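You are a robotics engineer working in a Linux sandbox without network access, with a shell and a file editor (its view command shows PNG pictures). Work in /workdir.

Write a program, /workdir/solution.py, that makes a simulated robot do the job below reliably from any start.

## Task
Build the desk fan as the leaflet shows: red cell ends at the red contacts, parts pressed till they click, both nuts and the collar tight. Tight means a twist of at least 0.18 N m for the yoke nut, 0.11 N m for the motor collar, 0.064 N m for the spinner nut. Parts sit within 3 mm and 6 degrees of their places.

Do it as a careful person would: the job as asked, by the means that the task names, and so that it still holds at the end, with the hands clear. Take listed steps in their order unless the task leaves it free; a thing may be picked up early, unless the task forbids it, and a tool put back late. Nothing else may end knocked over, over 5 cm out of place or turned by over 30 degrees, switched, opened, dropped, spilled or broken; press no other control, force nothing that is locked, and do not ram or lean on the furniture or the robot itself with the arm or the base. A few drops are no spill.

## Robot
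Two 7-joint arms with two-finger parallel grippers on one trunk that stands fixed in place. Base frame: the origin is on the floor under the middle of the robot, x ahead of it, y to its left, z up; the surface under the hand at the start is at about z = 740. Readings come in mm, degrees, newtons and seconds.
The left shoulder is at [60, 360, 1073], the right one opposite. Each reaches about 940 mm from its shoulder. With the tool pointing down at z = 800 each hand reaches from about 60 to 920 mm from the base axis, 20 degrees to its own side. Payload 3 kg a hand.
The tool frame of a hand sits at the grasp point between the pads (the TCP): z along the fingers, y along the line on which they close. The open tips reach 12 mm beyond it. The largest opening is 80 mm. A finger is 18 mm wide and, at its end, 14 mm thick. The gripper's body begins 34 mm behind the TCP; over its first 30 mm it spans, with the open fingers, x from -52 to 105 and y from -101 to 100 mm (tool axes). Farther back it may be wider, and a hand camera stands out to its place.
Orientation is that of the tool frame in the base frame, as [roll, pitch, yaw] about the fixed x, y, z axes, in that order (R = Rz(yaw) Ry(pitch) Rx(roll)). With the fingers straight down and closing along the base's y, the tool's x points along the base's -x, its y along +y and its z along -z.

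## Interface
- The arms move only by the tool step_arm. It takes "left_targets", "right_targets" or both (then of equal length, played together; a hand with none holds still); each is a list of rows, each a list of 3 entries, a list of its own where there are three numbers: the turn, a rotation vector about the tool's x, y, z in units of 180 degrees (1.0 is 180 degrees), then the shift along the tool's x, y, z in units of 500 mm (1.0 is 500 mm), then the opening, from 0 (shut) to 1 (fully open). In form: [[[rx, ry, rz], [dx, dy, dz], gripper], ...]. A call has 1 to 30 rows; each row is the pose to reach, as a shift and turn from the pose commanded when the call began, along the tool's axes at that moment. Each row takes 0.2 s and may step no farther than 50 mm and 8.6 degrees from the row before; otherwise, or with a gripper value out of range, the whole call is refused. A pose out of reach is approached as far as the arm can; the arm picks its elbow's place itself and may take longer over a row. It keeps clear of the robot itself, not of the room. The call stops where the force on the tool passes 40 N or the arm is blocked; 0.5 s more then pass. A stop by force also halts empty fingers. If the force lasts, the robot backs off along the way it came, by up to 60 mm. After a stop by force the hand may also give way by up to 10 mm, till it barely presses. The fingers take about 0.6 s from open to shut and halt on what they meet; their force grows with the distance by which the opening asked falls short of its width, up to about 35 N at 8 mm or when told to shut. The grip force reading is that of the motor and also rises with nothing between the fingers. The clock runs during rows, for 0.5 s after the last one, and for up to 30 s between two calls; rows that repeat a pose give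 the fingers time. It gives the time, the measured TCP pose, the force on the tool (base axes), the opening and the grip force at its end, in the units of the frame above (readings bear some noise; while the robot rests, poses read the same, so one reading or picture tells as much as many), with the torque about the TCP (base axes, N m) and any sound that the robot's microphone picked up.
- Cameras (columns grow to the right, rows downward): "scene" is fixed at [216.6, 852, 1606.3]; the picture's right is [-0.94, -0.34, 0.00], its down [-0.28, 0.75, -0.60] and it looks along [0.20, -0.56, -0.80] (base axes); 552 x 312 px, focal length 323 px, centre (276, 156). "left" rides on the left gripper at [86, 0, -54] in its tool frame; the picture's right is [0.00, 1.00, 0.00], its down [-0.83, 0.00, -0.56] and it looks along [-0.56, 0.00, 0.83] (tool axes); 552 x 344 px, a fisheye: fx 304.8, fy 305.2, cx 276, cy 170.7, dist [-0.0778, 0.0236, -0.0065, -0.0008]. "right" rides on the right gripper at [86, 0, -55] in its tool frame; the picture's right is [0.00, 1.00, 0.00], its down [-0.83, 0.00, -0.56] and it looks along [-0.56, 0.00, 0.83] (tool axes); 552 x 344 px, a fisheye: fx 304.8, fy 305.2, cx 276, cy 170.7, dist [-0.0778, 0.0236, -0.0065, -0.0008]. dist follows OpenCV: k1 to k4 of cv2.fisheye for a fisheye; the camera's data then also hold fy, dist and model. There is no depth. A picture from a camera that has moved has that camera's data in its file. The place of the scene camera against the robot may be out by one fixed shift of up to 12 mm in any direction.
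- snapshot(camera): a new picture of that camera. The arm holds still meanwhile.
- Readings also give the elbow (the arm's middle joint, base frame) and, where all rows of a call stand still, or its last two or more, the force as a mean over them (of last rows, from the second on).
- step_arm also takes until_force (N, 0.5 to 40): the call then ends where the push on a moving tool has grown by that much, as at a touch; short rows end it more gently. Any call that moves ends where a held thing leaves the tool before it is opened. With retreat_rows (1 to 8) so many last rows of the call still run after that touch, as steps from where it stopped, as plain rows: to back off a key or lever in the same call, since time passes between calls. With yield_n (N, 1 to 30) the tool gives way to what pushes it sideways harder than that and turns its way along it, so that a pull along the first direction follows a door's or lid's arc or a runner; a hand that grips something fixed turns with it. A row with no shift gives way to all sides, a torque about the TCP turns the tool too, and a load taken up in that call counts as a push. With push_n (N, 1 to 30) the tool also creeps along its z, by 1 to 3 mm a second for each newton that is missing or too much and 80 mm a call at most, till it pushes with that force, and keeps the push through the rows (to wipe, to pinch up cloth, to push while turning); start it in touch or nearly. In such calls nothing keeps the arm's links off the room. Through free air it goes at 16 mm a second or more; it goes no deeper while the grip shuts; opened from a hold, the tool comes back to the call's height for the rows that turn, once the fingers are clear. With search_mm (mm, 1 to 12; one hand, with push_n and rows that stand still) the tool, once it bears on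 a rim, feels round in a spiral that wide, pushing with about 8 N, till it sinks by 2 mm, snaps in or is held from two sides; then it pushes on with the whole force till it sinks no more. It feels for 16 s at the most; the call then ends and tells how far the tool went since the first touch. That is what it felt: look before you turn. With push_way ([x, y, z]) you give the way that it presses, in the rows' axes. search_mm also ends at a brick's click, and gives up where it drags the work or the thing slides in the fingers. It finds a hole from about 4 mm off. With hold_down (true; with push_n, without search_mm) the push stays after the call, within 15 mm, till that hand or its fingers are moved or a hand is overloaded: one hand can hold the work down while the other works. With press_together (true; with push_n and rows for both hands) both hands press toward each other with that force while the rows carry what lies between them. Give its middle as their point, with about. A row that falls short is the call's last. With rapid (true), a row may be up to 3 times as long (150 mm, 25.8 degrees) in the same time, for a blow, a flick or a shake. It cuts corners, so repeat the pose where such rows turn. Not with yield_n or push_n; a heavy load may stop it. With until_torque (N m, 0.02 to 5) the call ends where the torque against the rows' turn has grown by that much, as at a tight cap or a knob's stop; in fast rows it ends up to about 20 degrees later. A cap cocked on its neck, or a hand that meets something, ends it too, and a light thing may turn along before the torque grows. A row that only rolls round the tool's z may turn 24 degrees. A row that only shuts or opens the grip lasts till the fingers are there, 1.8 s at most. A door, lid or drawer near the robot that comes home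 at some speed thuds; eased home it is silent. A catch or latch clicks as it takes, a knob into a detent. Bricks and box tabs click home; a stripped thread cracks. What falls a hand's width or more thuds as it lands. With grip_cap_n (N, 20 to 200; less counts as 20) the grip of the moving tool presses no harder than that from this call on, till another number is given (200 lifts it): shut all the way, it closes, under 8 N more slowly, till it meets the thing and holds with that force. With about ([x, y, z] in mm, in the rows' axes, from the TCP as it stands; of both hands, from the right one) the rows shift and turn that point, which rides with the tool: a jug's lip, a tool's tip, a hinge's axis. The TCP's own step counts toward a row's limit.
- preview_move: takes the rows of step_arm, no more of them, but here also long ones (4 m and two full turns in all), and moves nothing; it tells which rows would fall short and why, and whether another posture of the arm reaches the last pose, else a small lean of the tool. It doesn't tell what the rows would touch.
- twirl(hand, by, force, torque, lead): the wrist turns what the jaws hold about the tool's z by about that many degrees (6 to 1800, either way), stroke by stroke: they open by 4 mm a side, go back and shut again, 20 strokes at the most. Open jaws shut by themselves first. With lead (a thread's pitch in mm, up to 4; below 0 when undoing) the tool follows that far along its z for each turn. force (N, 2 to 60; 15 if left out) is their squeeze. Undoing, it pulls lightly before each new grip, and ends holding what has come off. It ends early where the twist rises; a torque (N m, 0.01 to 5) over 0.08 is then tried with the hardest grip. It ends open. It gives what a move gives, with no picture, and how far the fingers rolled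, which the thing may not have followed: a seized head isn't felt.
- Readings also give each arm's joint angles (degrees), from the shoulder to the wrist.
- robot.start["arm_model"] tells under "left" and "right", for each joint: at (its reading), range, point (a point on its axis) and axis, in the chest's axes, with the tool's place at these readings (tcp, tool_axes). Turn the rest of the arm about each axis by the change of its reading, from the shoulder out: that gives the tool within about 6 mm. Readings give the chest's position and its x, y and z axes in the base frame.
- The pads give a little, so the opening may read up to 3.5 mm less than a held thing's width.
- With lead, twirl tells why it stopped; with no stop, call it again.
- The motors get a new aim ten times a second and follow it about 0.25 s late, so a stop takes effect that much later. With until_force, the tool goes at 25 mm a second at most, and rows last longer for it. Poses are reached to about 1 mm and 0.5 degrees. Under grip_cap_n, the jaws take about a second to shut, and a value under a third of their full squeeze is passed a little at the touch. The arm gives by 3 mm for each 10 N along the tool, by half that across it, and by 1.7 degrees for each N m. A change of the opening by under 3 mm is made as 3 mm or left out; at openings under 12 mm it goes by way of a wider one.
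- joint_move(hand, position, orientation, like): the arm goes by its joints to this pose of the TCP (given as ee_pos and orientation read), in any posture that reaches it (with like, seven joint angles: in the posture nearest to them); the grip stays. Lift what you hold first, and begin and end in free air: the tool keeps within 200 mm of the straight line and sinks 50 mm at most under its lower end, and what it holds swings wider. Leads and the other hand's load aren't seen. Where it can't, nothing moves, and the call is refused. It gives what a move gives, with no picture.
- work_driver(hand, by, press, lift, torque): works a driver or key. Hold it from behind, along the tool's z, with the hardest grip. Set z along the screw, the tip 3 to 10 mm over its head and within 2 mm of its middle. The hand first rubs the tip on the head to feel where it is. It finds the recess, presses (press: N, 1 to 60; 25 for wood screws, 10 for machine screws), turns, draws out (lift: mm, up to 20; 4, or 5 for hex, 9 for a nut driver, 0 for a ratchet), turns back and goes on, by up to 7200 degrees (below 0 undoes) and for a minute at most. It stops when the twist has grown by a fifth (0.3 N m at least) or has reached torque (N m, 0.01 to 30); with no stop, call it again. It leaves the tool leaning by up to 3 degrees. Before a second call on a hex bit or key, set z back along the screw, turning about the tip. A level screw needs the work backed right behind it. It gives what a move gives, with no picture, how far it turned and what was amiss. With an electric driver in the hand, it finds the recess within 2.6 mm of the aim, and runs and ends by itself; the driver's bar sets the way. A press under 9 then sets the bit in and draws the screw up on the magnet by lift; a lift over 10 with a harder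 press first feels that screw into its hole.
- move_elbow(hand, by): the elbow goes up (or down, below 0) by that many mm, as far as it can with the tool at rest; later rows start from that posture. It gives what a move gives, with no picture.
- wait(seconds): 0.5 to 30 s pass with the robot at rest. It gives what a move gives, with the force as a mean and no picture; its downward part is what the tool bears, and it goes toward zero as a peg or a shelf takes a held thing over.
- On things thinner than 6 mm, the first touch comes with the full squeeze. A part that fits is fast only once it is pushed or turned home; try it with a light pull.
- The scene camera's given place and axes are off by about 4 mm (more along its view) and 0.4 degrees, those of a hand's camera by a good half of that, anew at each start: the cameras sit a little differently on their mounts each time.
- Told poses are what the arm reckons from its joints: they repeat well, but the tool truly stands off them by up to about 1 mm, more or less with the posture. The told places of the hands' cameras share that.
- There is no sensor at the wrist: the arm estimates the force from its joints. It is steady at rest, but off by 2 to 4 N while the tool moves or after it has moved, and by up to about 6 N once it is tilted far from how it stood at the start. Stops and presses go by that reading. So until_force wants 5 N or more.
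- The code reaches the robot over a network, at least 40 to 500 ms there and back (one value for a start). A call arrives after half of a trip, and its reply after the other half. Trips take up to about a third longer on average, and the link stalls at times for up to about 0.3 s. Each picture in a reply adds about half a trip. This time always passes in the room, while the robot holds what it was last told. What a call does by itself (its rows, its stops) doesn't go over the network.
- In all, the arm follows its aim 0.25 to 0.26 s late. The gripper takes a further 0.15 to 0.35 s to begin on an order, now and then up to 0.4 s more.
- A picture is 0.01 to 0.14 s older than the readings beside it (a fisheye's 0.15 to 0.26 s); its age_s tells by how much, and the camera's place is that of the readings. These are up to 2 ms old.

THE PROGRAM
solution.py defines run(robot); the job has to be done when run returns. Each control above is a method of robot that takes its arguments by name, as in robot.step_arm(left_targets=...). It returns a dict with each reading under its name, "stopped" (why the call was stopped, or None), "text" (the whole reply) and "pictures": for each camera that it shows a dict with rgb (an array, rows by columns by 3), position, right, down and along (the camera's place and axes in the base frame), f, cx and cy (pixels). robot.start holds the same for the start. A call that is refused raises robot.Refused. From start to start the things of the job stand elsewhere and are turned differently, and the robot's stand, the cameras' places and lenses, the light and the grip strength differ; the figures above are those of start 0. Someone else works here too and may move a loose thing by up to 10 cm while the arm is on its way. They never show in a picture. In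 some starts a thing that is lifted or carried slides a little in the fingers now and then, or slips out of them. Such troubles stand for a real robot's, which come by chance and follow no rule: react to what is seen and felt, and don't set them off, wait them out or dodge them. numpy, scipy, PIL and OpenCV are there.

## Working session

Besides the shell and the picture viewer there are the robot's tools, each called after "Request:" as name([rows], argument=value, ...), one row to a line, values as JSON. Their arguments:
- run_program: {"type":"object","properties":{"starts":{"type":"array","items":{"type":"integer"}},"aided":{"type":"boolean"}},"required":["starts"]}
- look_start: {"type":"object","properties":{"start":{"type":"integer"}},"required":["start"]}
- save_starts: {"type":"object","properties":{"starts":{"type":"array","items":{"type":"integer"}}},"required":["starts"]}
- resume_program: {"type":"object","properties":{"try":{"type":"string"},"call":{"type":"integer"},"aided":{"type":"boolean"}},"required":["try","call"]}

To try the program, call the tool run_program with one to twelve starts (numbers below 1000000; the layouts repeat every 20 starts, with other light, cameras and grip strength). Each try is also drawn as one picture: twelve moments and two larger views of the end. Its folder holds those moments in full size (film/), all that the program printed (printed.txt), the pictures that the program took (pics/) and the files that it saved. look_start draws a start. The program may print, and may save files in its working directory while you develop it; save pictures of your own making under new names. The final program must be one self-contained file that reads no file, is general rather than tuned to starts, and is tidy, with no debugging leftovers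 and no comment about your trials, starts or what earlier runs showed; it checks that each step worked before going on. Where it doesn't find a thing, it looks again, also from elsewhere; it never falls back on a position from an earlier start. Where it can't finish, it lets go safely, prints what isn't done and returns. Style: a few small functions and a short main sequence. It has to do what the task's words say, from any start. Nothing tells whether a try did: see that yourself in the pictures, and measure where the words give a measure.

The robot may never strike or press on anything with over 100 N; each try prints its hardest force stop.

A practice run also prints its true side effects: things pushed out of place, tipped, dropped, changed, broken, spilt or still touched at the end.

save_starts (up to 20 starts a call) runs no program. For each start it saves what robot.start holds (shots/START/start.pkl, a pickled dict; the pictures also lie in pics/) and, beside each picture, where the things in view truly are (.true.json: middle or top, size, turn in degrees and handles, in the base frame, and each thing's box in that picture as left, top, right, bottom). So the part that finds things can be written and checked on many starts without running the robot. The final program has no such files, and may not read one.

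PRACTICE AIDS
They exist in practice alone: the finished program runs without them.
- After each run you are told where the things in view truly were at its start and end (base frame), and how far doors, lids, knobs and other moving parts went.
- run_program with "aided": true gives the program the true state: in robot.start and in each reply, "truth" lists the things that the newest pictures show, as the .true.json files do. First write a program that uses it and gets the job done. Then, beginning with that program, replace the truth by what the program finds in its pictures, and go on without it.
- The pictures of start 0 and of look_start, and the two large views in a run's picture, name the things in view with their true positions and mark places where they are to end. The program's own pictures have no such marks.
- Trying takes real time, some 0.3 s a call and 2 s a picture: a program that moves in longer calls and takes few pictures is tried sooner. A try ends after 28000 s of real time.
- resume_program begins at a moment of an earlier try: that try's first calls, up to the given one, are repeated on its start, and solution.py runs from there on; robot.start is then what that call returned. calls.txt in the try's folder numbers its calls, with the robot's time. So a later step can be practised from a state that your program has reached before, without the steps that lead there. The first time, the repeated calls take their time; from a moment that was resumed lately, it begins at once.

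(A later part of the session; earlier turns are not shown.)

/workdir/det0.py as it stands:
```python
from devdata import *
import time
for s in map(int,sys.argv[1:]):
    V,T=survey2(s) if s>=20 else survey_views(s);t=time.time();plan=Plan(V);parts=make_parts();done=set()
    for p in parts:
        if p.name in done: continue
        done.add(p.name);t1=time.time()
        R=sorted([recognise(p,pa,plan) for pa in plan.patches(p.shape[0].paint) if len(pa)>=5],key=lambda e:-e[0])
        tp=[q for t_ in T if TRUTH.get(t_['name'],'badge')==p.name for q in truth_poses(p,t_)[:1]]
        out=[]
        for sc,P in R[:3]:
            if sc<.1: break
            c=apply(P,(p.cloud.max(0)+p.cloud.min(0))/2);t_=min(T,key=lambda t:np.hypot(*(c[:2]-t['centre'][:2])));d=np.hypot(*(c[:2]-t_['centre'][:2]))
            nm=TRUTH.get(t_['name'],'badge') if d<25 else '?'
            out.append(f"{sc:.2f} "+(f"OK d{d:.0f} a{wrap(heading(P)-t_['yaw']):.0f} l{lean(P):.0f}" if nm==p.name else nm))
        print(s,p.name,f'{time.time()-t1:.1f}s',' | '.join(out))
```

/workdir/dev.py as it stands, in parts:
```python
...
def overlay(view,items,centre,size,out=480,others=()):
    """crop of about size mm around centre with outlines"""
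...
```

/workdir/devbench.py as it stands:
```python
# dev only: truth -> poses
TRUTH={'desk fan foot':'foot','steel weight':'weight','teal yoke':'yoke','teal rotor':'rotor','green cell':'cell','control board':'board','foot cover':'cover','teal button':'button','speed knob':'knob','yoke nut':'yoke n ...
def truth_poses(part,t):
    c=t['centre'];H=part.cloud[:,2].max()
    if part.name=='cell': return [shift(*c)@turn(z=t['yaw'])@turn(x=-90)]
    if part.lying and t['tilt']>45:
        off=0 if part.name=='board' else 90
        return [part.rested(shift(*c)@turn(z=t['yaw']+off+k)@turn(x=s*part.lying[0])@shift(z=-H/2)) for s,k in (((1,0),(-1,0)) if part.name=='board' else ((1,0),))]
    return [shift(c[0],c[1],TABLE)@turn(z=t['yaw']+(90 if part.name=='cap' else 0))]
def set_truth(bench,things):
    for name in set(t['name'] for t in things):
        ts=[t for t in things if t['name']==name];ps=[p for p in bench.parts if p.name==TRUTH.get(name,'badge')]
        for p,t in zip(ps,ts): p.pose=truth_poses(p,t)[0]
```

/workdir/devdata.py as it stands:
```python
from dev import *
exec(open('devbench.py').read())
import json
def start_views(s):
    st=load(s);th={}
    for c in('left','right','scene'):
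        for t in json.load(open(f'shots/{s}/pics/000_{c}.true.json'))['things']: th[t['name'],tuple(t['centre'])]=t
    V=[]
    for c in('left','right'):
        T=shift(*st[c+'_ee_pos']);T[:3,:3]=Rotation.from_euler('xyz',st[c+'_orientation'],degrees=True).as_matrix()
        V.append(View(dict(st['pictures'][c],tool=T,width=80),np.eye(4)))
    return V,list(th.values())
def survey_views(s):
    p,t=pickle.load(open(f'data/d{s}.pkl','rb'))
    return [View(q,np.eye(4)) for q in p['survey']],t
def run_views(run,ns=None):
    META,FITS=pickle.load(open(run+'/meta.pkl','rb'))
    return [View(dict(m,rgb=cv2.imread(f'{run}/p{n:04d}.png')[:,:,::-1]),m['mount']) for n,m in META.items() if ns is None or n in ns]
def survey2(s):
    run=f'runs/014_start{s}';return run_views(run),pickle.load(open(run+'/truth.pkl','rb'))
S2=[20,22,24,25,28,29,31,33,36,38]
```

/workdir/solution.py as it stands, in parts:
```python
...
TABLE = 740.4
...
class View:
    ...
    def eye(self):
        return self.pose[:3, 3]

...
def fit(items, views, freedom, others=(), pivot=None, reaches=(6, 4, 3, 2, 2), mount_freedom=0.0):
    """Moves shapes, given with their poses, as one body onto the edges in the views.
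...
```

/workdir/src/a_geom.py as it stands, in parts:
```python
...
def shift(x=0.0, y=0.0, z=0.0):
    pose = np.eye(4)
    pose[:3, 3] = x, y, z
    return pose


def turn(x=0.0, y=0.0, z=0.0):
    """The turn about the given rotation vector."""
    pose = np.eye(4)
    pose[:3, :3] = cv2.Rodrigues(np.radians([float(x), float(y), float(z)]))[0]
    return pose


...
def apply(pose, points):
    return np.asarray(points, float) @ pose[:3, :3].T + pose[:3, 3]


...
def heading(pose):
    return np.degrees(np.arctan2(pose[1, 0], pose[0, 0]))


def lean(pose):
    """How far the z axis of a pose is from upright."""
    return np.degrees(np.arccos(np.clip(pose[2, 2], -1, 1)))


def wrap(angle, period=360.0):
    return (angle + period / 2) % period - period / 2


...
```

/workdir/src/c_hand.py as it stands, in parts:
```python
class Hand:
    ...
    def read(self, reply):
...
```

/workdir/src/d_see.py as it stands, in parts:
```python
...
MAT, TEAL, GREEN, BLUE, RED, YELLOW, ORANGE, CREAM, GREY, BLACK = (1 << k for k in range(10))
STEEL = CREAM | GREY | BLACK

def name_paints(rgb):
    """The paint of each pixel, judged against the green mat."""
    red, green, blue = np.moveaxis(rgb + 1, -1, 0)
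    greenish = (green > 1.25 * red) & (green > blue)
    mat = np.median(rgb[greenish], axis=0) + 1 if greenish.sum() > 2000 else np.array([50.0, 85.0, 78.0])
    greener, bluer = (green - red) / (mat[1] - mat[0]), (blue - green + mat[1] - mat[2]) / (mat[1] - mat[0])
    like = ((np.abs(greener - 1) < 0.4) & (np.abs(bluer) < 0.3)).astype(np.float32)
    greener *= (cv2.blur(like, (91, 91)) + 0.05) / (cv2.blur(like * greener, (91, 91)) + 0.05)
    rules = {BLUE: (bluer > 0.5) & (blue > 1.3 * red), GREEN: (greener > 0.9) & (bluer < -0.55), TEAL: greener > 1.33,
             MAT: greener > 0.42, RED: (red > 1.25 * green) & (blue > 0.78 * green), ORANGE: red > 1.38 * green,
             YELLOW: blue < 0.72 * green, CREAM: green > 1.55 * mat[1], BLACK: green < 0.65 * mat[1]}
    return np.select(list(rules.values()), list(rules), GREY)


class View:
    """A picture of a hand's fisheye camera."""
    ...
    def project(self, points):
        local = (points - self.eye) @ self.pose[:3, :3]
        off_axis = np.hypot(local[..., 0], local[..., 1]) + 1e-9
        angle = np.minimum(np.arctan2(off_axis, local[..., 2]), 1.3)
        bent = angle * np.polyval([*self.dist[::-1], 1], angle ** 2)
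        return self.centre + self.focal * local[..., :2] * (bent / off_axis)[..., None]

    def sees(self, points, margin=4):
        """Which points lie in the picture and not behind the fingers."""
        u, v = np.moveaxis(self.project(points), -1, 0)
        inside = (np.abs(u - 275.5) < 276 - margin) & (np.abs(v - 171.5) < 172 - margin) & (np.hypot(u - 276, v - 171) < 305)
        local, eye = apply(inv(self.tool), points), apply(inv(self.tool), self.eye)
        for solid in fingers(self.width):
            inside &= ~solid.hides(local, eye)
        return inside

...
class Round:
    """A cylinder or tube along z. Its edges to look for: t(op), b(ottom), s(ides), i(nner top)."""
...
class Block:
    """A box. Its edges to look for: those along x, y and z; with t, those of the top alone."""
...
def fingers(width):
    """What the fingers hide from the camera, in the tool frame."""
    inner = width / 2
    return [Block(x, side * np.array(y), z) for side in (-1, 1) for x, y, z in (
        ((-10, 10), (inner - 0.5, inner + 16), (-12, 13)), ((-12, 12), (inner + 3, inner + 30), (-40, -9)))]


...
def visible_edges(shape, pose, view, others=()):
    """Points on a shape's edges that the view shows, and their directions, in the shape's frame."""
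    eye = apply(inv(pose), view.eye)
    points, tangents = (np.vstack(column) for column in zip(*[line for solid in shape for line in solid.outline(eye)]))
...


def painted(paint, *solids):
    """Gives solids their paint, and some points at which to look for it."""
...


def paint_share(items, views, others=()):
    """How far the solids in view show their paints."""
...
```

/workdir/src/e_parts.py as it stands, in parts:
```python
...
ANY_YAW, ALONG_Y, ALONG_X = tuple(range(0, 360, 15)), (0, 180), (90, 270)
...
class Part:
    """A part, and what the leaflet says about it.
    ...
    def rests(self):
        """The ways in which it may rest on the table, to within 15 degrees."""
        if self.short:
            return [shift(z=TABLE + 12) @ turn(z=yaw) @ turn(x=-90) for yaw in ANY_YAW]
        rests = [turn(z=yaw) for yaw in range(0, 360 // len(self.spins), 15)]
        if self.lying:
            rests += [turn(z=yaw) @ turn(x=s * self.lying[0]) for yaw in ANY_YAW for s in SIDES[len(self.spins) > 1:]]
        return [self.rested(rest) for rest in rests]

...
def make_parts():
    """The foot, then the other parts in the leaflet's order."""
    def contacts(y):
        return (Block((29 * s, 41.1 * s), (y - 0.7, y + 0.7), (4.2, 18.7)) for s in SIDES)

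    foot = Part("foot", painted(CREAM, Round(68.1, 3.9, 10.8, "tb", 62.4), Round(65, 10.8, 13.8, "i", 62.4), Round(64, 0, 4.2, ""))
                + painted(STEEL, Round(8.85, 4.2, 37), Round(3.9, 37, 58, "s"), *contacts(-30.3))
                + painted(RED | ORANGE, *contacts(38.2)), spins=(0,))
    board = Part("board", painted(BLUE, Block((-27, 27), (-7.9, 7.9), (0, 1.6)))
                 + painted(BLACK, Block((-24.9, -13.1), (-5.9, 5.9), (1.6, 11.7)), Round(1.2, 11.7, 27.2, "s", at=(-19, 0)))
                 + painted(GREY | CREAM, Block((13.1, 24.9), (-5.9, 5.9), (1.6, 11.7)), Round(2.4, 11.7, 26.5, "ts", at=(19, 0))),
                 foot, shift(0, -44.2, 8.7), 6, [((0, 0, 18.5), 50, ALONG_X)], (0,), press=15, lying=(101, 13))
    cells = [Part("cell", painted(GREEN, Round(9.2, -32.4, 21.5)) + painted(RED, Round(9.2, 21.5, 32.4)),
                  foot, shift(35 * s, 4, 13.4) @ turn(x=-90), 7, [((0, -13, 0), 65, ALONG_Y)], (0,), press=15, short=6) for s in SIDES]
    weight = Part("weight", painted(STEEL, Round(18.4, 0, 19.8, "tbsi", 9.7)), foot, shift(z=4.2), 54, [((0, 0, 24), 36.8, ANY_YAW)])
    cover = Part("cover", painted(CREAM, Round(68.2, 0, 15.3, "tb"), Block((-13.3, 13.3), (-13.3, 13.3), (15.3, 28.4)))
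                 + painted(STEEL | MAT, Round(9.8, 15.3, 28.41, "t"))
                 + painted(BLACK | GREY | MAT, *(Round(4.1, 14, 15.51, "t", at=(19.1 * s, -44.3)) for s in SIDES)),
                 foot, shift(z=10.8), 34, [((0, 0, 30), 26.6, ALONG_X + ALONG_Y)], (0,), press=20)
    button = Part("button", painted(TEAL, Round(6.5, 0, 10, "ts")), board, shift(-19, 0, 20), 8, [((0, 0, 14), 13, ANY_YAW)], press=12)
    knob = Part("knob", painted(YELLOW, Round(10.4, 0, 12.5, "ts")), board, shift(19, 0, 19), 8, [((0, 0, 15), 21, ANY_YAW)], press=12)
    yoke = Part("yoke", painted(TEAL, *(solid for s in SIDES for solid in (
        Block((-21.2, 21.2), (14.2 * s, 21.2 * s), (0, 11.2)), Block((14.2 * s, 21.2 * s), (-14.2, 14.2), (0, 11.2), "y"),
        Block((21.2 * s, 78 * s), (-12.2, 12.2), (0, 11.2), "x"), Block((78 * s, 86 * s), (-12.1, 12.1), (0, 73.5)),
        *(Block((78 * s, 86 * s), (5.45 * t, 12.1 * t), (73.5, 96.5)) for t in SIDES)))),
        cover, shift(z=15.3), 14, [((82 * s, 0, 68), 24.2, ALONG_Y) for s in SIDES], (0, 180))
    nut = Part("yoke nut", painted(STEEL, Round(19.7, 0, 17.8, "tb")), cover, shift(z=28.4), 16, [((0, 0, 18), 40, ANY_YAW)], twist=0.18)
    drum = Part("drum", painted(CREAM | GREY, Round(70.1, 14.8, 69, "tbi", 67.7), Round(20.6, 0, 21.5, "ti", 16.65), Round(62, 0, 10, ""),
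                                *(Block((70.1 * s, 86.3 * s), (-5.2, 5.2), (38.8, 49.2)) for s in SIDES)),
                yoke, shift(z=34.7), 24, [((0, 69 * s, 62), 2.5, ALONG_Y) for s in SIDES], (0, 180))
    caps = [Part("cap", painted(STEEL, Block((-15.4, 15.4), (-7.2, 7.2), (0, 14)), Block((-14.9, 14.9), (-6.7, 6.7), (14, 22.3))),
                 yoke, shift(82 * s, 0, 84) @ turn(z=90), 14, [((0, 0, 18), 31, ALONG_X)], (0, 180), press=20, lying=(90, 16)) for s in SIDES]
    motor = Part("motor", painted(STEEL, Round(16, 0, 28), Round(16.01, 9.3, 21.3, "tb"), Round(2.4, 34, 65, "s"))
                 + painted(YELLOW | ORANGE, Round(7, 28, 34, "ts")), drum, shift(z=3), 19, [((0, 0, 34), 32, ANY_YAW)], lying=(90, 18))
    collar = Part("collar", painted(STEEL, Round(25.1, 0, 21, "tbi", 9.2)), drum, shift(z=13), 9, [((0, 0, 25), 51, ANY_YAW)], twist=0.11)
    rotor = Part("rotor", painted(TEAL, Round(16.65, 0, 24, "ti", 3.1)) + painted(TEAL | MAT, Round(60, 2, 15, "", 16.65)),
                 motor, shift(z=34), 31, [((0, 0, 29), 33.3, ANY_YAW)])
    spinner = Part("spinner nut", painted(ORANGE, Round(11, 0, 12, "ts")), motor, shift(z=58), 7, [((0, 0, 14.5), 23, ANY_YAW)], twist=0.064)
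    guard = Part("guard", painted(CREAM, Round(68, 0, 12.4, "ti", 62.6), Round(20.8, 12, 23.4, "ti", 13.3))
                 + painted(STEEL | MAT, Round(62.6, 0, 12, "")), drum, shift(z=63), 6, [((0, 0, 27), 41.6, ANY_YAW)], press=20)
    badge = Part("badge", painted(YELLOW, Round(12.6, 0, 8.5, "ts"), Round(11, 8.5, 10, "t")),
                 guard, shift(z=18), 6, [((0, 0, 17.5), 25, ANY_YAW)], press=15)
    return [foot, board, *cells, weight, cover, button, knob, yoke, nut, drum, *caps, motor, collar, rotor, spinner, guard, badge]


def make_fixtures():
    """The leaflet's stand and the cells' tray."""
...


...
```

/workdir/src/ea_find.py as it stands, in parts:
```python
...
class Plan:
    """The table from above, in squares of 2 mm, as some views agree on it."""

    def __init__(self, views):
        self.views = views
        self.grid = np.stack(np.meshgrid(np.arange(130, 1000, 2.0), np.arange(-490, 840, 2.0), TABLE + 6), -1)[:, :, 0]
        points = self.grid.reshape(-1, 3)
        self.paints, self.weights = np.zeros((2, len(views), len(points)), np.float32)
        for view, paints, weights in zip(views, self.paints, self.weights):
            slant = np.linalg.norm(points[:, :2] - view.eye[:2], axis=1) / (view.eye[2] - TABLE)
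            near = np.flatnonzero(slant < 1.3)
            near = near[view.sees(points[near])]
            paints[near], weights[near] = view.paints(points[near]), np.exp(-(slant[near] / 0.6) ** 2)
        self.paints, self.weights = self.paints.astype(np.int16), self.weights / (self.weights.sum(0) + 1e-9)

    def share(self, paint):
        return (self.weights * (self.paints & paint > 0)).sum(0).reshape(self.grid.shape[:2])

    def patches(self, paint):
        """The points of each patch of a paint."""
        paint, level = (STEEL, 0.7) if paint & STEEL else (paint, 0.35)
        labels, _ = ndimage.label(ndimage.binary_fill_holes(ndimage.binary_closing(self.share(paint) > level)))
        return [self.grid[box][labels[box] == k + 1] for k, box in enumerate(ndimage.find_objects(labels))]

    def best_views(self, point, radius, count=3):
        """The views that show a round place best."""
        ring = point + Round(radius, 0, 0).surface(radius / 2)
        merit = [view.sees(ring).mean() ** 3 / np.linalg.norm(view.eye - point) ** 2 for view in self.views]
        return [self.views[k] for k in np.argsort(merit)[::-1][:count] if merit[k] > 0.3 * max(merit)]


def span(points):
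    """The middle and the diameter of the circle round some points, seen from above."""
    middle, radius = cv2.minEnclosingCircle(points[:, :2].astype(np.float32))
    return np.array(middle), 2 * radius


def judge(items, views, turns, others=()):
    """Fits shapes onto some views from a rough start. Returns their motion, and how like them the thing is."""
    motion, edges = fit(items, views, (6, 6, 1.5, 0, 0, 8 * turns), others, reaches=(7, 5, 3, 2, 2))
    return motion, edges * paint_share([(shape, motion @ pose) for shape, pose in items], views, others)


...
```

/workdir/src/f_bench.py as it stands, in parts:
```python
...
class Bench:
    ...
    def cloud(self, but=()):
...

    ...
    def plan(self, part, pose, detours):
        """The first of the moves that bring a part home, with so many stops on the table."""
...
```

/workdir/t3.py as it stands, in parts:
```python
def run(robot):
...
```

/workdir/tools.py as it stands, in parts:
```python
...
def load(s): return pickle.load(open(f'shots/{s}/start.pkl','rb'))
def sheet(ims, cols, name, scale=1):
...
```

```bash
cd /workdir; python3 - <<'E'
s=open('/workdir/src/ea_find.py').read()
a=s.index('    def patches');b=s.index('    def best_views')
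s=s[:a]+'''    def patches(self, paint):
        """The points of each patch of a paint, without the faint rim that tall things cast."""
        paint, level = (STEEL, 0.7) if paint & STEEL else (paint, 0.3)
        share = self.share(paint)
        labels, count = ndimage.label(ndimage.binary_closing(share > level))
        for k, box in enumerate(ndimage.find_objects(labels)):
            inside = np.where(labels[box] == k + 1, share[box], 0)
            if np.count_nonzero(inside) >= 6:
                yield self.grid[box][inside > 0.7 * inside.max()]

'''+s[b:]
a=s.index('def judge')
s=s[:a]+'''def judge(items, views, turns):
    """Fits shapes onto each view from a rough start. Returns how like them the thing is, and their motion."""
    scores, motions = [], []
    for view in views:
        motion, edges = fit(items, [view], (6, 6, 1, 0, 0, 6 * turns), reaches=(8, 5, 3, 2))
        scores.append(edges * paint_share([(shape, motion @ pose) for shape, pose in items], [view]))
        motions.append(motion)
    return np.mean(scores), motions[np.argmax(scores)]


def recognise(part, plan):
    """For each patch that may be the part: how like it that one is, and the part's pose there."""
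    key = np.vstack([solid.marks for solid in part.shape if solid.paint & part.shape[0].paint])
    rests = [(rest, *span(apply(rest, key))) for rest in part.rests()]
    for middle, size in map(span, plan.patches(part.shape[0].paint)):
        starts = [shift(*(middle - at)) @ rest for rest, at, expected in rests if 0.55 * expected - 5 < size < 1.25 * expected + 8]
        views = plan.best_views(np.r_[middle, TABLE], size / 2 + 5)
        if views and starts:
            starts.sort(key=lambda pose: -paint_share([(part.shape, pose)], views[:2]))
            tried = [(*judge([(part.shape, start)], views[:1], len(starts) > 1), start) for start in starts[:8]]
            _, motion, start = max(tried, key=lambda entry: entry[0])
            score, last = judge([(part.shape, motion @ start)], views, len(starts) > 1)
            yield score, last @ motion @ start
'''
open('/workdir/src/ea_find.py','w').write(s)
s=open('/workdir/src/e_parts.py').read()
s=s.replace('''        """The ways in which it may rest on the table, to within 15 degrees."""
        if self.short:
            return [shift(z=TABLE + 12) @ turn(z=yaw) @ turn(x=-90) for yaw in ANY_YAW]
        rests = [turn(z=yaw) for yaw in range(0, 360 // len(self.spins), 15)]
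''','''        """The ways in which it may rest on the table, in small steps of yaw."""
        if self.short:
            return [shift(z=TABLE + 12) @ turn(z=yaw) @ turn(x=-90) for yaw in ANY_YAW]
        step = 6 if self.cloud[:, 0].max() > 60 else 15
        rests = [turn(z=yaw) for yaw in range(0, 360 // len(self.spins), step)][:1 if self.spins == ANY_YAW else None]
''')
open('/workdir/src/e_parts.py','w').write(s)
E
sed -i 's/R=sorted(.*/R=sorted(recognise(p,plan),key=lambda e:-e[0])/' det0.py
cat > det1.py <<'E'
from devdata import *
import time
res={}
for s in map(int,sys.argv[1:]):
    V,T=survey2(s) if s>=20 else survey_views(s);t=time.time();plan=Plan(V);parts=make_parts();done=set()
    for p in parts:
        if p.name in done: continue
        done.add(p.name);R=sorted(recognise(p,plan),key=lambda e:-e[0]);ok=[];bad=None
        has=any(TRUTH.get(t['name'],'badge')==p.name for t in T)
        for sc,P in R:
            c=apply(P,(p.cloud.max(0)+p.cloud.min(0))/2);t_=min(T,key=lambda t:np.hypot(*(c[:2]-t['centre'][:2])));d=np.hypot(*(c[:2]-t_['centre'][:2]))
            nm=TRUTH.get(t_['name'],'badge') if d<25 else '?'
            if nm==p.name:
                e=wrap(heading(P)-t_['yaw']-90*(p.name in('cap','motor')),360/len(p.spins) if p.name!='motor' else 180) if p.spins!=ANY_YAW or p.name=='motor' else 0
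                ok.append(f'{sc*100:.0f}'+(f'd{d:.0f}' if d>7 else '')+(f'a{e:.0f}' if abs(e)>5 else '')+('L' if p.lying and abs(lean(P)-t_['tilt'])>20 else ''))
            elif nm=='?' and not has and not ok: ok.append(f'?{sc*100:.0f}')
            elif bad is None: bad=f'/{sc*100:.0f}{nm[:3]}'
        res.setdefault(p.name,[]).append(('+'.join(ok) or 'NONE')+(bad or ''))
    print(s,round(time.time()-t),end='; ')
print()
for k,v in res.items(): print(k,*v)
E
(python3 det1.py 20 22 24 25 28 > /tmp/o1 & python3 det1.py 29 31 33 36 38 > /tmp/o2; wait; cat /tmp/o1 /tmp/o2)
```

```text
20 13; 22 13; 24 24; 25 16; 28 13; 
foot 79/53? 75/45gua 78/50? 79/55? 80/48?
board 43 38/11? NONE/14? 54 37
cell 75+72 67+64 66+66/7? 63+63 67+63
weight 83/60yok 81/65yok 69/58yok 83/69yok 80/59yok
cover 65/53? 65/57gua 61/52? 60/54? 63/54?
button 56/19? 48/20? 46/8? 55/6? 57/14?
knob 55/72? 38/62? 79/55? 71/52? 82/71?
yoke 46/7rot 33/11rot 36/12rot 43/13rot 39/7rot
yoke nut 82/54wei 66/54wei 79/44wei 73/43wei 73/49wei
drum 75/22cov 74/24gua 78/21cov 81/27? 75/25?
cap 70+54d8L/43wei 67+62L/44wei 66+61a6/51mot 68a-5+62L/47mot 73+68a-6/44wei
motor 59/24wei 45/26? 26d15L+8d10L/27wei 19d15a6L+8d15a6L/32? 53a-7/24wei
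collar 87/22wei 84/40? 85/17cel 84/31? 87/19mot
rotor 90 92/21yok 96 91/8? 95
spinner nut 52/9? 23/9? ?67/10? ?53/7? ?78/8?
guard ?86/61foo 83/58foo ?89/65foo ?89/64foo ?89/56foo
badge ?75/22spi ?51/17spi ?79/42? ?81/29kno ?90/23kno
29 14; 31 26; 33 13; 36 22; 38 11; 
foot 71/46? 81/50? 77/47? 84/51? 79/49?
board 40 NONE 42 30/13? 47
cell 79+74 69+66 75+69 71+56/13? 55+51/1?
weight 73/64yok 83/64yok 68/64yok 82/63yok 69/61yok
cover 69/52? 70/56? 70/52? 68/56? 58/51?
button 67/19? 58/7? 58/6? 47/2? 48/7?
knob 55/57? 55/58? 65/56? 67/77? 88/74?
yoke 50/9rot 33/12rot 25d7a-6/7rot 54/8rot 48/9rot
yoke nut 67/46wei 72/39wei 70/49wei 67/52wei 73/38wei
drum 81/23cov 80/19cov 77/15cov 80/21? 79/16?
cap 71+69/41wei 80+61L/41wei 66+65L/46wei 68+64/47mot 71+67/38wei
motor 49/20cap 49/27wei 53/25cap 24d18a65L+11a65L/28wei 56/28wei
collar 80/21wei 89/19yok 93/20wei 91/17yok 87/16yok
rotor 94 87 93/8? 91 95
spinner nut ?52/6? ?75/11? ?72/7? ?51/11? ?68/8cel
guard ?89/59foo ?88/63foo ?87/66foo ?86/57foo ?87/60foo
badge ?86/12kno ?51/26? ?80/25? ?71/33kno ?75/28kno
```

```bash
cd /workdir; cat > /tmp/s.py <<'E'
import sys;sys.path.insert(0,'/workdir')
from devdata import *
pal=np.zeros((513,3),np.uint8)
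for k,c in zip((MAT,TEAL,GREEN,BLUE,RED,YELLOW,ORANGE,CREAM,GREY,BLACK),((0,60,0),(0,255,255),(0,255,0),(0,0,255),(255,0,0),(255,255,0),(255,140,0),(255,255,255),(128,128,128),(0,0,0))): pal[k]=c
ims=[]
for s,n in ((24,'control board'),(31,'control board'),(22,'spinner nut'),(22,'speed knob')):
    V,T=survey2(s);plan=Plan(V);c=np.array([t['centre'] for t in T if t['name']==n][0])
    for v in plan.best_views(c,30):
        ims.append(overlay(v,[],c,80,200));v.rgb=pal[v.paint_map].astype(np.float32);ims.append(overlay(v,[],c,80,200))
    while len(ims)%6: ims.append(ims[0]*0)
sheet(ims,6,'v/a.png')
E
python3 /tmp/s.py
```

```text
(no output)
```

View /workdir/v/a.png

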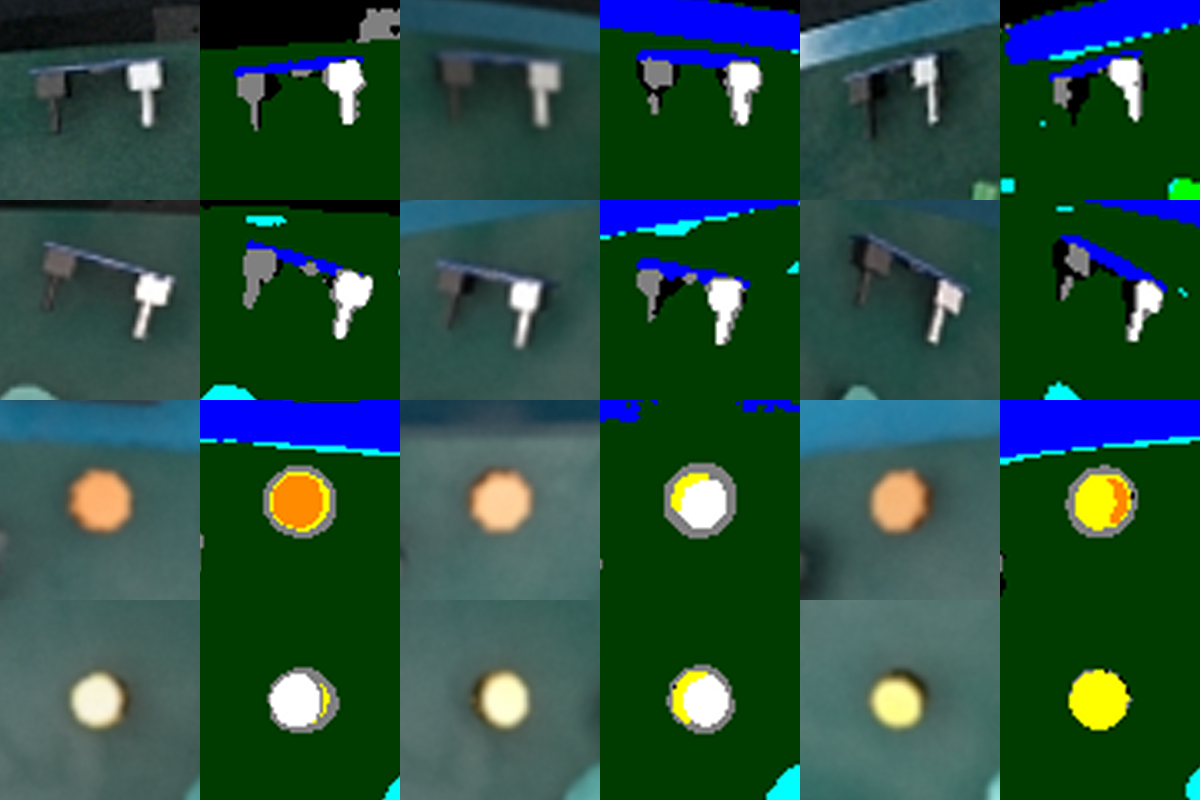

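```bash
cd /workdir; python3 - <<'E'
s=open('/workdir/src/d_see.py').read()
a=s.index('    rules = {');b=s.index('    return np.select')
s=s[:a]+'''    warmth, hue = 1 - blue / red, (green - blue) / np.maximum(red - blue, 1)
    rules = {BLUE: (bluer > 0.5) & (blue > 1.3 * red), GREEN: (greener > 0.9) & (bluer < -0.55), TEAL: greener > 1.33, MAT: greener > 0.42,
             RED: (red > 1.25 * green) & (hue < 0.27), ORANGE: (warmth > 0.3) & (hue < 0.54), YELLOW: (warmth > 0.3) | (warmth > 0.15) & (hue > 0.9),
             CREAM: green > 1.55 * mat[1], BLACK: green < 0.65 * mat[1]}
'''+s[b:]
s=s.replace('STEEL = CREAM | GREY | BLACK','STEEL, NOT_MAT = CREAM | GREY | BLACK, 2 * BLACK - 1 - MAT')
open('/workdir/src/d_see.py','w').write(s)
s=open('/workdir/src/e_parts.py').read()
a=s.index('    board = Part');b=s.index('                 foot, shift(0, -44.2')
s=s[:a]+'''    board = Part("board", painted(GREY | CREAM, Block((13.1, 24.9), (-5.9, 5.9), (1.6, 11.7)), Round(2.4, 11.7, 26.5, "ts", at=(19, 0)))
                 + painted(GREY | BLACK, Block((-24.9, -13.1), (-5.9, 5.9), (1.6, 11.7)), Round(1.2, 11.7, 27.2, "s", at=(-19, 0)))
                 + painted(BLUE, Block((-27, 27), (-7.9, 7.9), (0, 1.6))),
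'''+s[b:]
s=s.replace('Round(11, 0, 12, "ts")','Round(11.3, 0, 12, "ts")')
open('/workdir/src/e_parts.py','w').write(s)
s=open('/workdir/src/ea_find.py').read()
s=s.replace("paint, level = (STEEL, 0.7) if paint & STEEL else (paint, 0.3)","paint, level = (paint | STEEL, 0.65) if paint & STEEL else (paint, 0.3)")
a=s.index('def recognise')
s=s[:a]+'''def recognise(part, plan):
    """For each patch that may be the part or its first solid: how like it that one is, and the part's pose there."""
    for paint, key in ((part.shape[0].paint, part.shape[0].marks), (NOT_MAT, part.cloud)):
        rests = [(rest, *span(apply(rest, key))) for rest in part.rests()]
        for middle, size in map(span, plan.patches(paint)):
            starts = [shift(*(middle - at)) @ rest for rest, at, expected in rests if 0.7 * expected - 5 < size < 1.3 * expected + 8]
            views = plan.best_views(np.r_[middle, TABLE], size / 2 + 5)
            shares = np.array([paint_share([(part.shape, start)], views[:2]) for start in starts if views])
            tried = [(*judge([(part.shape, starts[k])], views[:1], len(starts) > 1), starts[k]) for k in np.argsort(-shares)[:8] if shares[k] > 0.2]
            if tried:
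                _, motion, start = max(tried, key=lambda entry: entry[0])
                score, last = judge([(part.shape, motion @ start)], views, len(starts) > 1)
                yield score, last @ motion @ start


def identify(parts, plan):
    """Shares out the patches among parts. Returns the pose of each part that is found."""
    places, entries = [], {}
    for part in {part.name: part for part in parts}.values():
        for score, pose in recognise(part, plan):
            middle = span(apply(pose, part.cloud))[0]
            if not any(np.linalg.norm(middle - place) < 22 for place in places):
                places.append(middle)
            key = part.name, np.linalg.norm(middle - np.array(places), axis=1).argmin()
            entries[key] = max(entries.get(key, (0, None)), (score, pose), key=lambda entry: entry[0])
    scores = np.array([[entries.get((part.name, k), [0])[0] for k in range(len(places))] for part in parts])
    return {parts[n]: entries[parts[n].name, k][1] for n, k in zip(*linear_sum_assignment(scores, maximize=True)) if scores[n, k] > 0.22}


def find_leaflet(leaflet, plan):
    """The leaflet's pose, by the straight edge on which it stands."""
    sheet = cv2.morphologyEx(np.uint8(plan.share(STEEL) > 0.6), cv2.MORPH_CLOSE, np.ones((3, 3)))
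    bare, best = plan.share(MAT).astype(np.float32), (-np.inf, None)
    pattern = np.zeros((241, 41), np.float32)
    for yaw in np.arange(-30, 31, 1.5):
        x, y, _ = np.moveaxis(apply(turn(z=-yaw), np.stack(np.meshgrid(*[np.arange(-240, 241, 2)] * 2, 0), -1)[:, :, 0]), -1, 0)
        inside, before = (x > 0) & (x < 16) & (np.abs(y) < 210), (x > -16) & (x < 16) & (np.abs(y) < 226)
        match = cv2.filter2D(1 - 2 * bare, -1, np.float32(2.0 * inside - before), borderType=cv2.BORDER_CONSTANT)
        match[:, plan.grid[0, :, 0] < 450] = match[:, plan.grid[0, :, 0] > 930] = 0
        best = max(best, (match.max(), shift(*plan.grid.reshape(-1, 3)[match.argmax(), :2], TABLE) @ turn(z=yaw)), key=lambda entry: entry[0])
    return best[1] @ turn(y=30)
'''
s=s.replace('''    sheet = cv2.morphologyEx(np.uint8(plan.share(STEEL) > 0.6), cv2.MORPH_CLOSE, np.ones((3, 3)))
''','').replace("    pattern = np.zeros((241, 41), np.float32)\n","").replace('def find_leaflet(leaflet, plan)','def find_leaflet(plan)')
open('/workdir/src/ea_find.py','w').write(s)
E
cat > det1.py <<'E'
from devdata import *
import time
ims=[]
for s in map(int,sys.argv[2:]):
    V,T=survey2(s) if s>=20 else survey_views(s);t=time.time();plan=Plan(V);parts=make_parts();F=identify(parts,plan);out=[]
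    for p in parts:
        if p not in F: out.append('NO '+p.name);continue
        P=F[p];has=[t_ for t_ in T if TRUTH.get(t_['name'],'badge')==p.name]
        if not has: continue
        c=apply(P,(p.cloud.max(0)+p.cloud.min(0))/2);t_=min(has,key=lambda t:np.hypot(*(c[:2]-t['centre'][:2])));d=np.hypot(*(c[:2]-t_['centre'][:2]))
        e=wrap(heading(P)-t_['yaw']-90*(p.name in('cap','motor')),360/len(p.spins) if p.name!='motor' else 180) if p.spins!=ANY_YAW or p.name=='motor' else 0
        m=(f' d{d:.0f}' if d>7 else '')+(f' a{e:.0f}' if abs(e)>5 else '')+(' L' if p.lying and abs(lean(P)-t_['tilt'])>20 else '')
        if m: out.append(p.name+m)
    L=find_leaflet(plan);print(s,round(time.time()-t),out,L[:2,3],round(heading(L)))
    lf=make_fixtures()[0]
    for v in (V[3],V[8]):
        im=v.rgb.astype(np.uint8).copy()
        for sh,P in [(p.shape,F[p]) for p in F]+[(lf.shape,L)]:
            for u in v.project(apply(P,visible_edges(sh,P,v)[0])): cv2.circle(im,(int(u[0]+.5),int(u[1]+.5)),0 if sh is not lf.shape else 2,(255,0,255),-1)
        ims.append(im)
sheet(ims[:6],3,sys.argv[1])
E
(python3 det1.py v/a.png 24 31 20 22 25 28 > /tmp/o1 & python3 det1.py v/b.png 29 33 36 38 > /tmp/o2; wait; cat /tmp/o1 /tmp/o2)
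```

```text
24 80 ['NO board', 'cap a6'] [646. 136.] -3
31 91 ['cap L'] [652.  32.] 6
20 49 ['cap d8 L'] [794. 198.] 4
22 47 ['cap L'] [852. 150.] -4
25 61 ['cap L', 'cap a-5'] [768.  84.] 6
28 57 ['cap a-6', 'motor a-7'] [794. 142.] -9
29 46 [] [718. 184.] 3
33 46 ['yoke d7 a-6', 'cap L'] [756. 202.] -4
36 76 [] [646. 188.] -4
38 66 [] [646. 222.] 9
```

View /workdir/v/a.png

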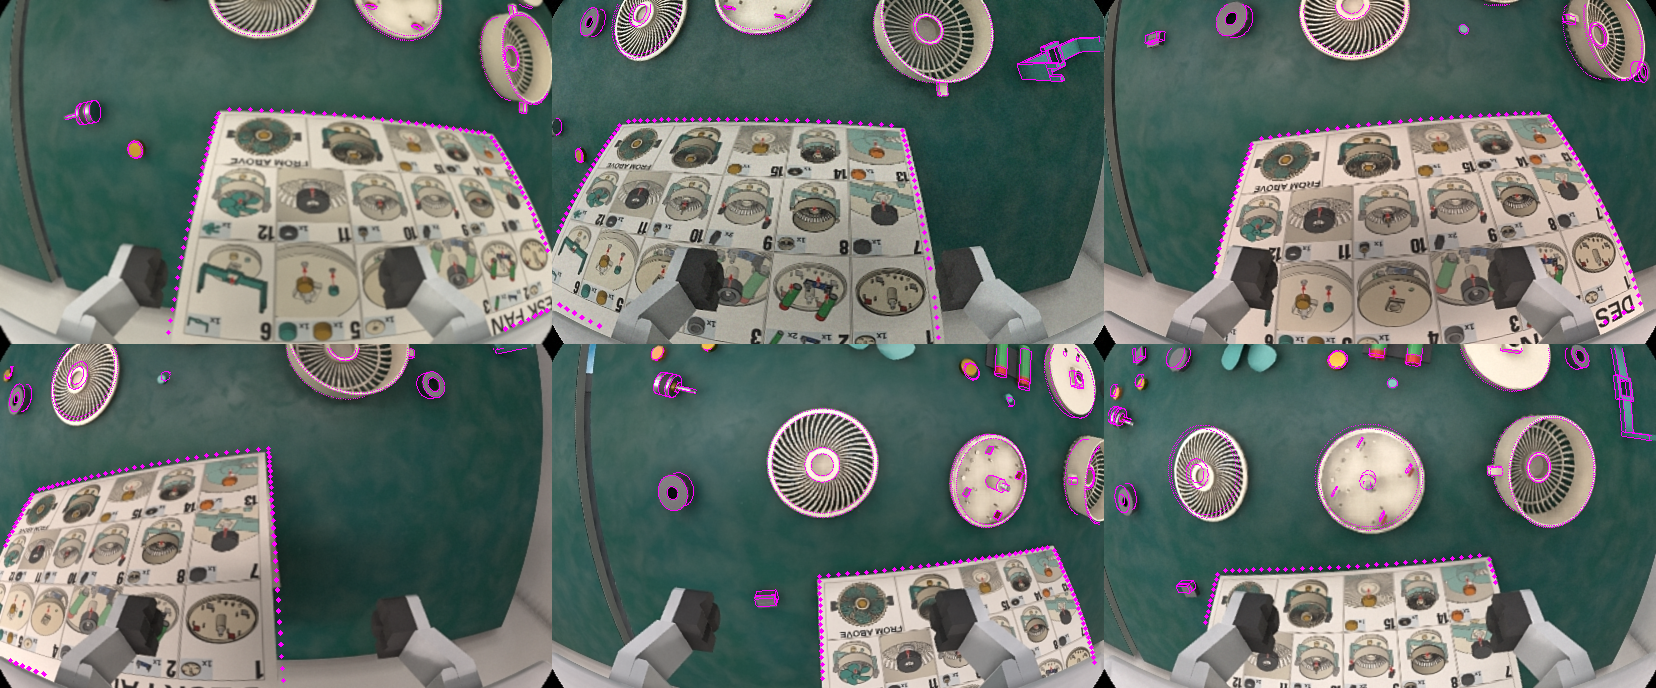

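```bash
cd /workdir; python3 - <<'E'
s=open('/workdir/src/ea_find.py').read()
s=s.replace('''    def share(self, paint):''','''    def bound(self, leaflet):
        """Leaves out what is beyond the mat or behind the leaflet."""
        labels, _ = ndimage.label(ndimage.binary_opening(self.share(MAT) > 0.6, iterations=3))
        mat = cv2.findNonZero(np.uint8(labels == 1 + np.bincount(labels.ravel())[1:].argmax()))
        x, y, _ = np.moveaxis(apply(turn(z=-heading(leaflet)), self.grid - leaflet[:3, 3]), -1, 0)
        return (cv2.fillConvexPoly(np.zeros(x.shape, np.uint8), cv2.convexHull(mat), 1) > 0) & ((x < -6) | (np.abs(y) > 218))

    def share(self, paint):''')
s=s.replace("ndimage.binary_closing(share > level))","ndimage.binary_closing((share > level) & self.area))")
s=s.replace("def __init__(self, views):\n        self.views = views","def __init__(self, views):\n        self.views, self.area = views, True")
open('/workdir/src/ea_find.py','w').write(s)
E
sed -i 's/F=identify(parts,plan)/L=find_leaflet(plan);plan.area=plan.bound(L);F=identify(parts,plan)/; s/    L=find_leaflet(plan);print/    print/' det1.py
(python3 det1.py v/b.png 24 31 > /tmp/o1 &
python3 - <<'E'
from devdata import *
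d=pickle.load(open('parts3.pkl','rb'));print(type(d),[ (k,len(v)) for k,v in d.items()] if isinstance(d,dict) else len(d))
E
wait; cat /tmp/o1)
```

```text
<class 'dict'> [('foot', 11), ('weight', 2), ('yoke', 5), ('cells', 1), ('cover', 1), ('drum', 5), ('rotor', 5), ('board', 3), ('nut', 4), ('cap', 5), ('motor', 1), ('collar', 4), ('guard', 4), ('badge', 4), ('hand', 3)]
24 62 ['board d886 a97', 'cap a6'] [646. 136.] -3
31 64 ['cap L'] [652.  32.] 6
```

```bash
cd /workdir; cat > /tmp/s.py <<'E'
import sys;sys.path.insert(0,'/workdir')
from devdata import *
import time
d=pickle.load(open('parts3.pkl','rb'));me=pickle.load(open('data/me_right3.pkl','rb'))
ims=[overlay(View(q,np.eye(4)),[],(505,-119,747),70,300) for q in d['cap']]
V,T=survey2(24);plan=Plan(V);plan.area=plan.bound(find_leaflet(plan));parts=make_parts()
for sc,P in recognise(parts[1],plan): print(round(sc,2),P[:3,3],heading(P))
m=np.dstack([plan.share(NOT_MAT)>.65,plan.share(STEEL)>.65,plan.area]).astype(np.uint8)*255
ims.append(cv2.resize(m[290:365,20:95],(300,300),interpolation=0));ims.append(cv2.resize(m,(300,300)))
sheet(ims,4,'v/a.png')
import cProfile,pstats
cProfile.run('identify(parts,plan)','/tmp/p');pstats.Stats('/tmp/p').sort_stats('cumtime').print_stats(14)
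E
python3 /tmp/s.py | cut -c1-130 | grep -v '^$'
```

```text
0.38 [ 850.25 -448.15  748.75] -170.90260980706807
0.2 [ 620.82 -294.25  740.22] -72.4394882538841
0.16 [ 183.61 -215.66  740.33] 65.6411941906411
0.17 [ 175.15 -170.45  740.25] 15.350217419544105
0.21 [ 997.59 -170.61  750.82] 78.7448030823565
0.21 [ 983.53 -141.27  740.78] 88.58977526468449
0.15 [177.12  73.74 748.37] -13.375524342215023
0.1 [205.55 160.82 740.37] -70.91275116159817
0.2 [199.   189.97 740.45] -34.85032742960548
0.16 [185.82 219.05 740.39] 67.31200830793864
0.23 [751.69 345.45 740.4 ] 168.19362548019214
0.2 [682.84 356.16 748.39] -0.7087276167468874
0.29 [963.37 603.79 748.26] -89.87002708868751
0.29 [963.26 631.4  748.29] -89.40204363749712
0.34 [957.29 691.28 748.02] -87.35903675382262
0.29 [963.17 660.05 748.27] 88.81570322215482
0.25 [828.88 818.44 740.34] 0.8262706885115808
0.2 [230.04 789.15 748.1 ] -1.6906335564488477
0.24 [500.88 797.49 748.54] 179.2835644473186
0.25 [620.92 797.13 748.28] 179.48234900109995
0.26 [610.87 797.07 748.29] 0.27797309231336254
0.28 [826.54 797.53 748.11] 0.001961052293471015
0.26 [ 644.34 -460.31  740.48] 0.3624468107111952
0.24 [ 477.09 -460.35  740.57] 0.8995813305650913
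0.25 [ 959.97 -333.82  748.27] 89.52513154103481
0.22 [ 630.26 -285.65  740.4 ] -102.8663922590178
0.11 [ 350.18 -282.34  740.52] -86.55193902266596
0.17 [ 243.77 -237.69  740.59] -122.49235656575247
0.26 [ 959.94 -171.52  748.26] -90.45466521270504
0.2 [ 447.48 -136.06  748.62] -126.77490555253492
0.09 [ 338.3  -136.85  740.36] -63.90558131119691
0.11 [703.7  -85.79 748.47] 95.16861713377781
0.2 [704.42 365.25 748.49] -162.0143473468779
0.27 [962.62 409.58 748.25] 88.44752684907075
0.18 [281.06 616.57 740.53] 77.13873638236979
0.27 [963.24 641.65 748.24] 89.79944839360975
Sun Dec 27 00:58:09 2026    /tmp/p
         18804858 function calls (18765230 primitive calls) in 67.624 seconds
   Ordered by: cumulative time
   List reduced from 233 to 14 due to restriction <14>
   ncalls  tottime  percall  cumtime  percall filename:lineno(function)
        1    0.000    0.000   67.624   67.624 {built-in method builtins.exec}
        1    0.000    0.000   67.624   67.624 <string>:1(<module>)
        1    0.006    0.006   67.623   67.623 <string>:700(identify)
      322    0.089    0.000   62.490    0.194 <string>:685(recognise)
    10314    0.483    0.000   24.626    0.002 <string>:437(paint_share)
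    20628    0.217    0.000   23.837    0.001 <string>:411(shown)
     1652    0.031    0.000   22.612    0.014 <string>:675(judge)
     2199    1.118    0.001   19.905    0.009 <string>:483(fit)
     2609    0.007    0.000   18.317    0.007 <string>:669(span)
     2609   18.299    0.007   18.299    0.007 {minEnclosingCircle}
   208562    1.946    0.000   13.436    0.000 <string>:380(hides)
    39972    0.928    0.000   13.230    0.000 <string>:281(sees)
   858471   13.012    0.000   13.012    0.000 {method 'reduce' of 'numpy.ufunc' objects}
     8796    0.366    0.000   12.870    0.001 <string>:472(edge_equations)
```

View /workdir/v/a.png

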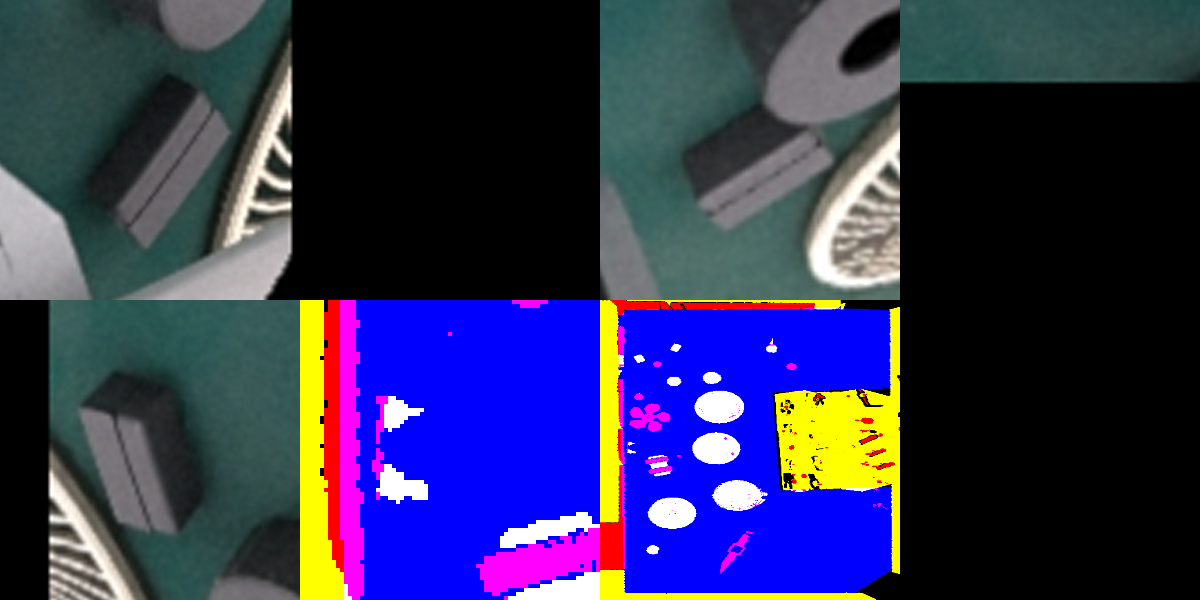

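```bash
cd /workdir; python3 - <<'E'
s=open('/workdir/src/ea_find.py').read()
s=s.replace("return (cv2.fillConvexPoly(np.zeros(x.shape, np.uint8), cv2.convexHull(mat), 1) > 0) & ((x < -6) | (np.abs(y) > 218))",
 "mat = cv2.fillConvexPoly(np.zeros(x.shape, np.uint8), cv2.convexHull(mat), 1)\n        return ndimage.binary_erosion(mat, iterations=4) & ((x < -6) | (np.abs(y) > 220))")
s=s.replace("ndimage.binary_closing((share > level) & self.area))","ndimage.binary_closing((share > level) & self.area, iterations=2))")
s=s.replace("if np.count_nonzero(inside) >= 6:","if np.count_nonzero(inside) >= 6 and not np.any((inside > 0) & self.border[box]):")
s=s.replace(" and not np.any((inside > 0) & self.border[box])"," and ndimage.binary_erosion(inside, np.ones((2, 2))).any()")
s=s.replace("cv2.minEnclosingCircle(points[:, :2].astype(np.float32))","cv2.minEnclosingCircle(cv2.convexHull(points[:, :2].astype(np.float32)))")
s=s.replace("np.arange(130, 1000, 2.0)","np.arange(130, 960, 2.0)").replace("labels, count =","labels, _ =")
s=s.replace('''    for paint, key in ((part.shape[0].paint, part.shape[0].marks), (NOT_MAT, part.cloud)):''','''    first = part.shape[0].paint
    for paint, key in ((first, np.vstack([solid.marks for solid in part.shape[:2] if solid.paint == first])), (NOT_MAT, part.cloud)):''')
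s=s.replace("or its first solid:","or its first solids:")
s=s.replace('''painted(TEAL, *(solid for s''','''painted(TEAL, *(solid for s''')
open('/workdir/src/ea_find.py','w').write(s)
s=open('/workdir/src/d_see.py').read()
s=s.replace("for solid in fingers(self.width):","for solid in fingers(self.width) if np.any(inside & (v > 200)) else ():")
open('/workdir/src/d_see.py','w').write(s)
E
(python3 det1.py v/a.png 24 31 20 22 25 28 > /tmp/o1 & python3 det1.py v/b.png 29 33 36 38 6 10 17 > /tmp/o2; wait; cat /tmp/o1 /tmp/o2)
```

```text
24 22 ['cap a6'] [646. 136.] -3
31 18 ['cap L'] [652.  32.] 6
20 17 ['cap d8 L'] [794. 198.] 4
22 20 ['cap L'] [852. 150.] -4
25 19 ['cap L', 'cap a-5'] [768.  84.] 6
28 19 ['cap a-6'] [794. 142.] -9
29 21 [] [718. 184.] 3
33 16 ['yoke d7 a-6', 'cap L'] [756. 202.] -4
36 21 [] [646. 188.] -4
38 17 [] [646. 222.] 9
6 20 ['foot a-169', 'NO yoke', 'rotor d8'] [632. 198.] 2Traceback (most recent call last):
  File "/workdir/det1.py", line 16, in <module>
    for v in (V[3],V[8]):
                   ~^^^
IndexError: list index out of range
```

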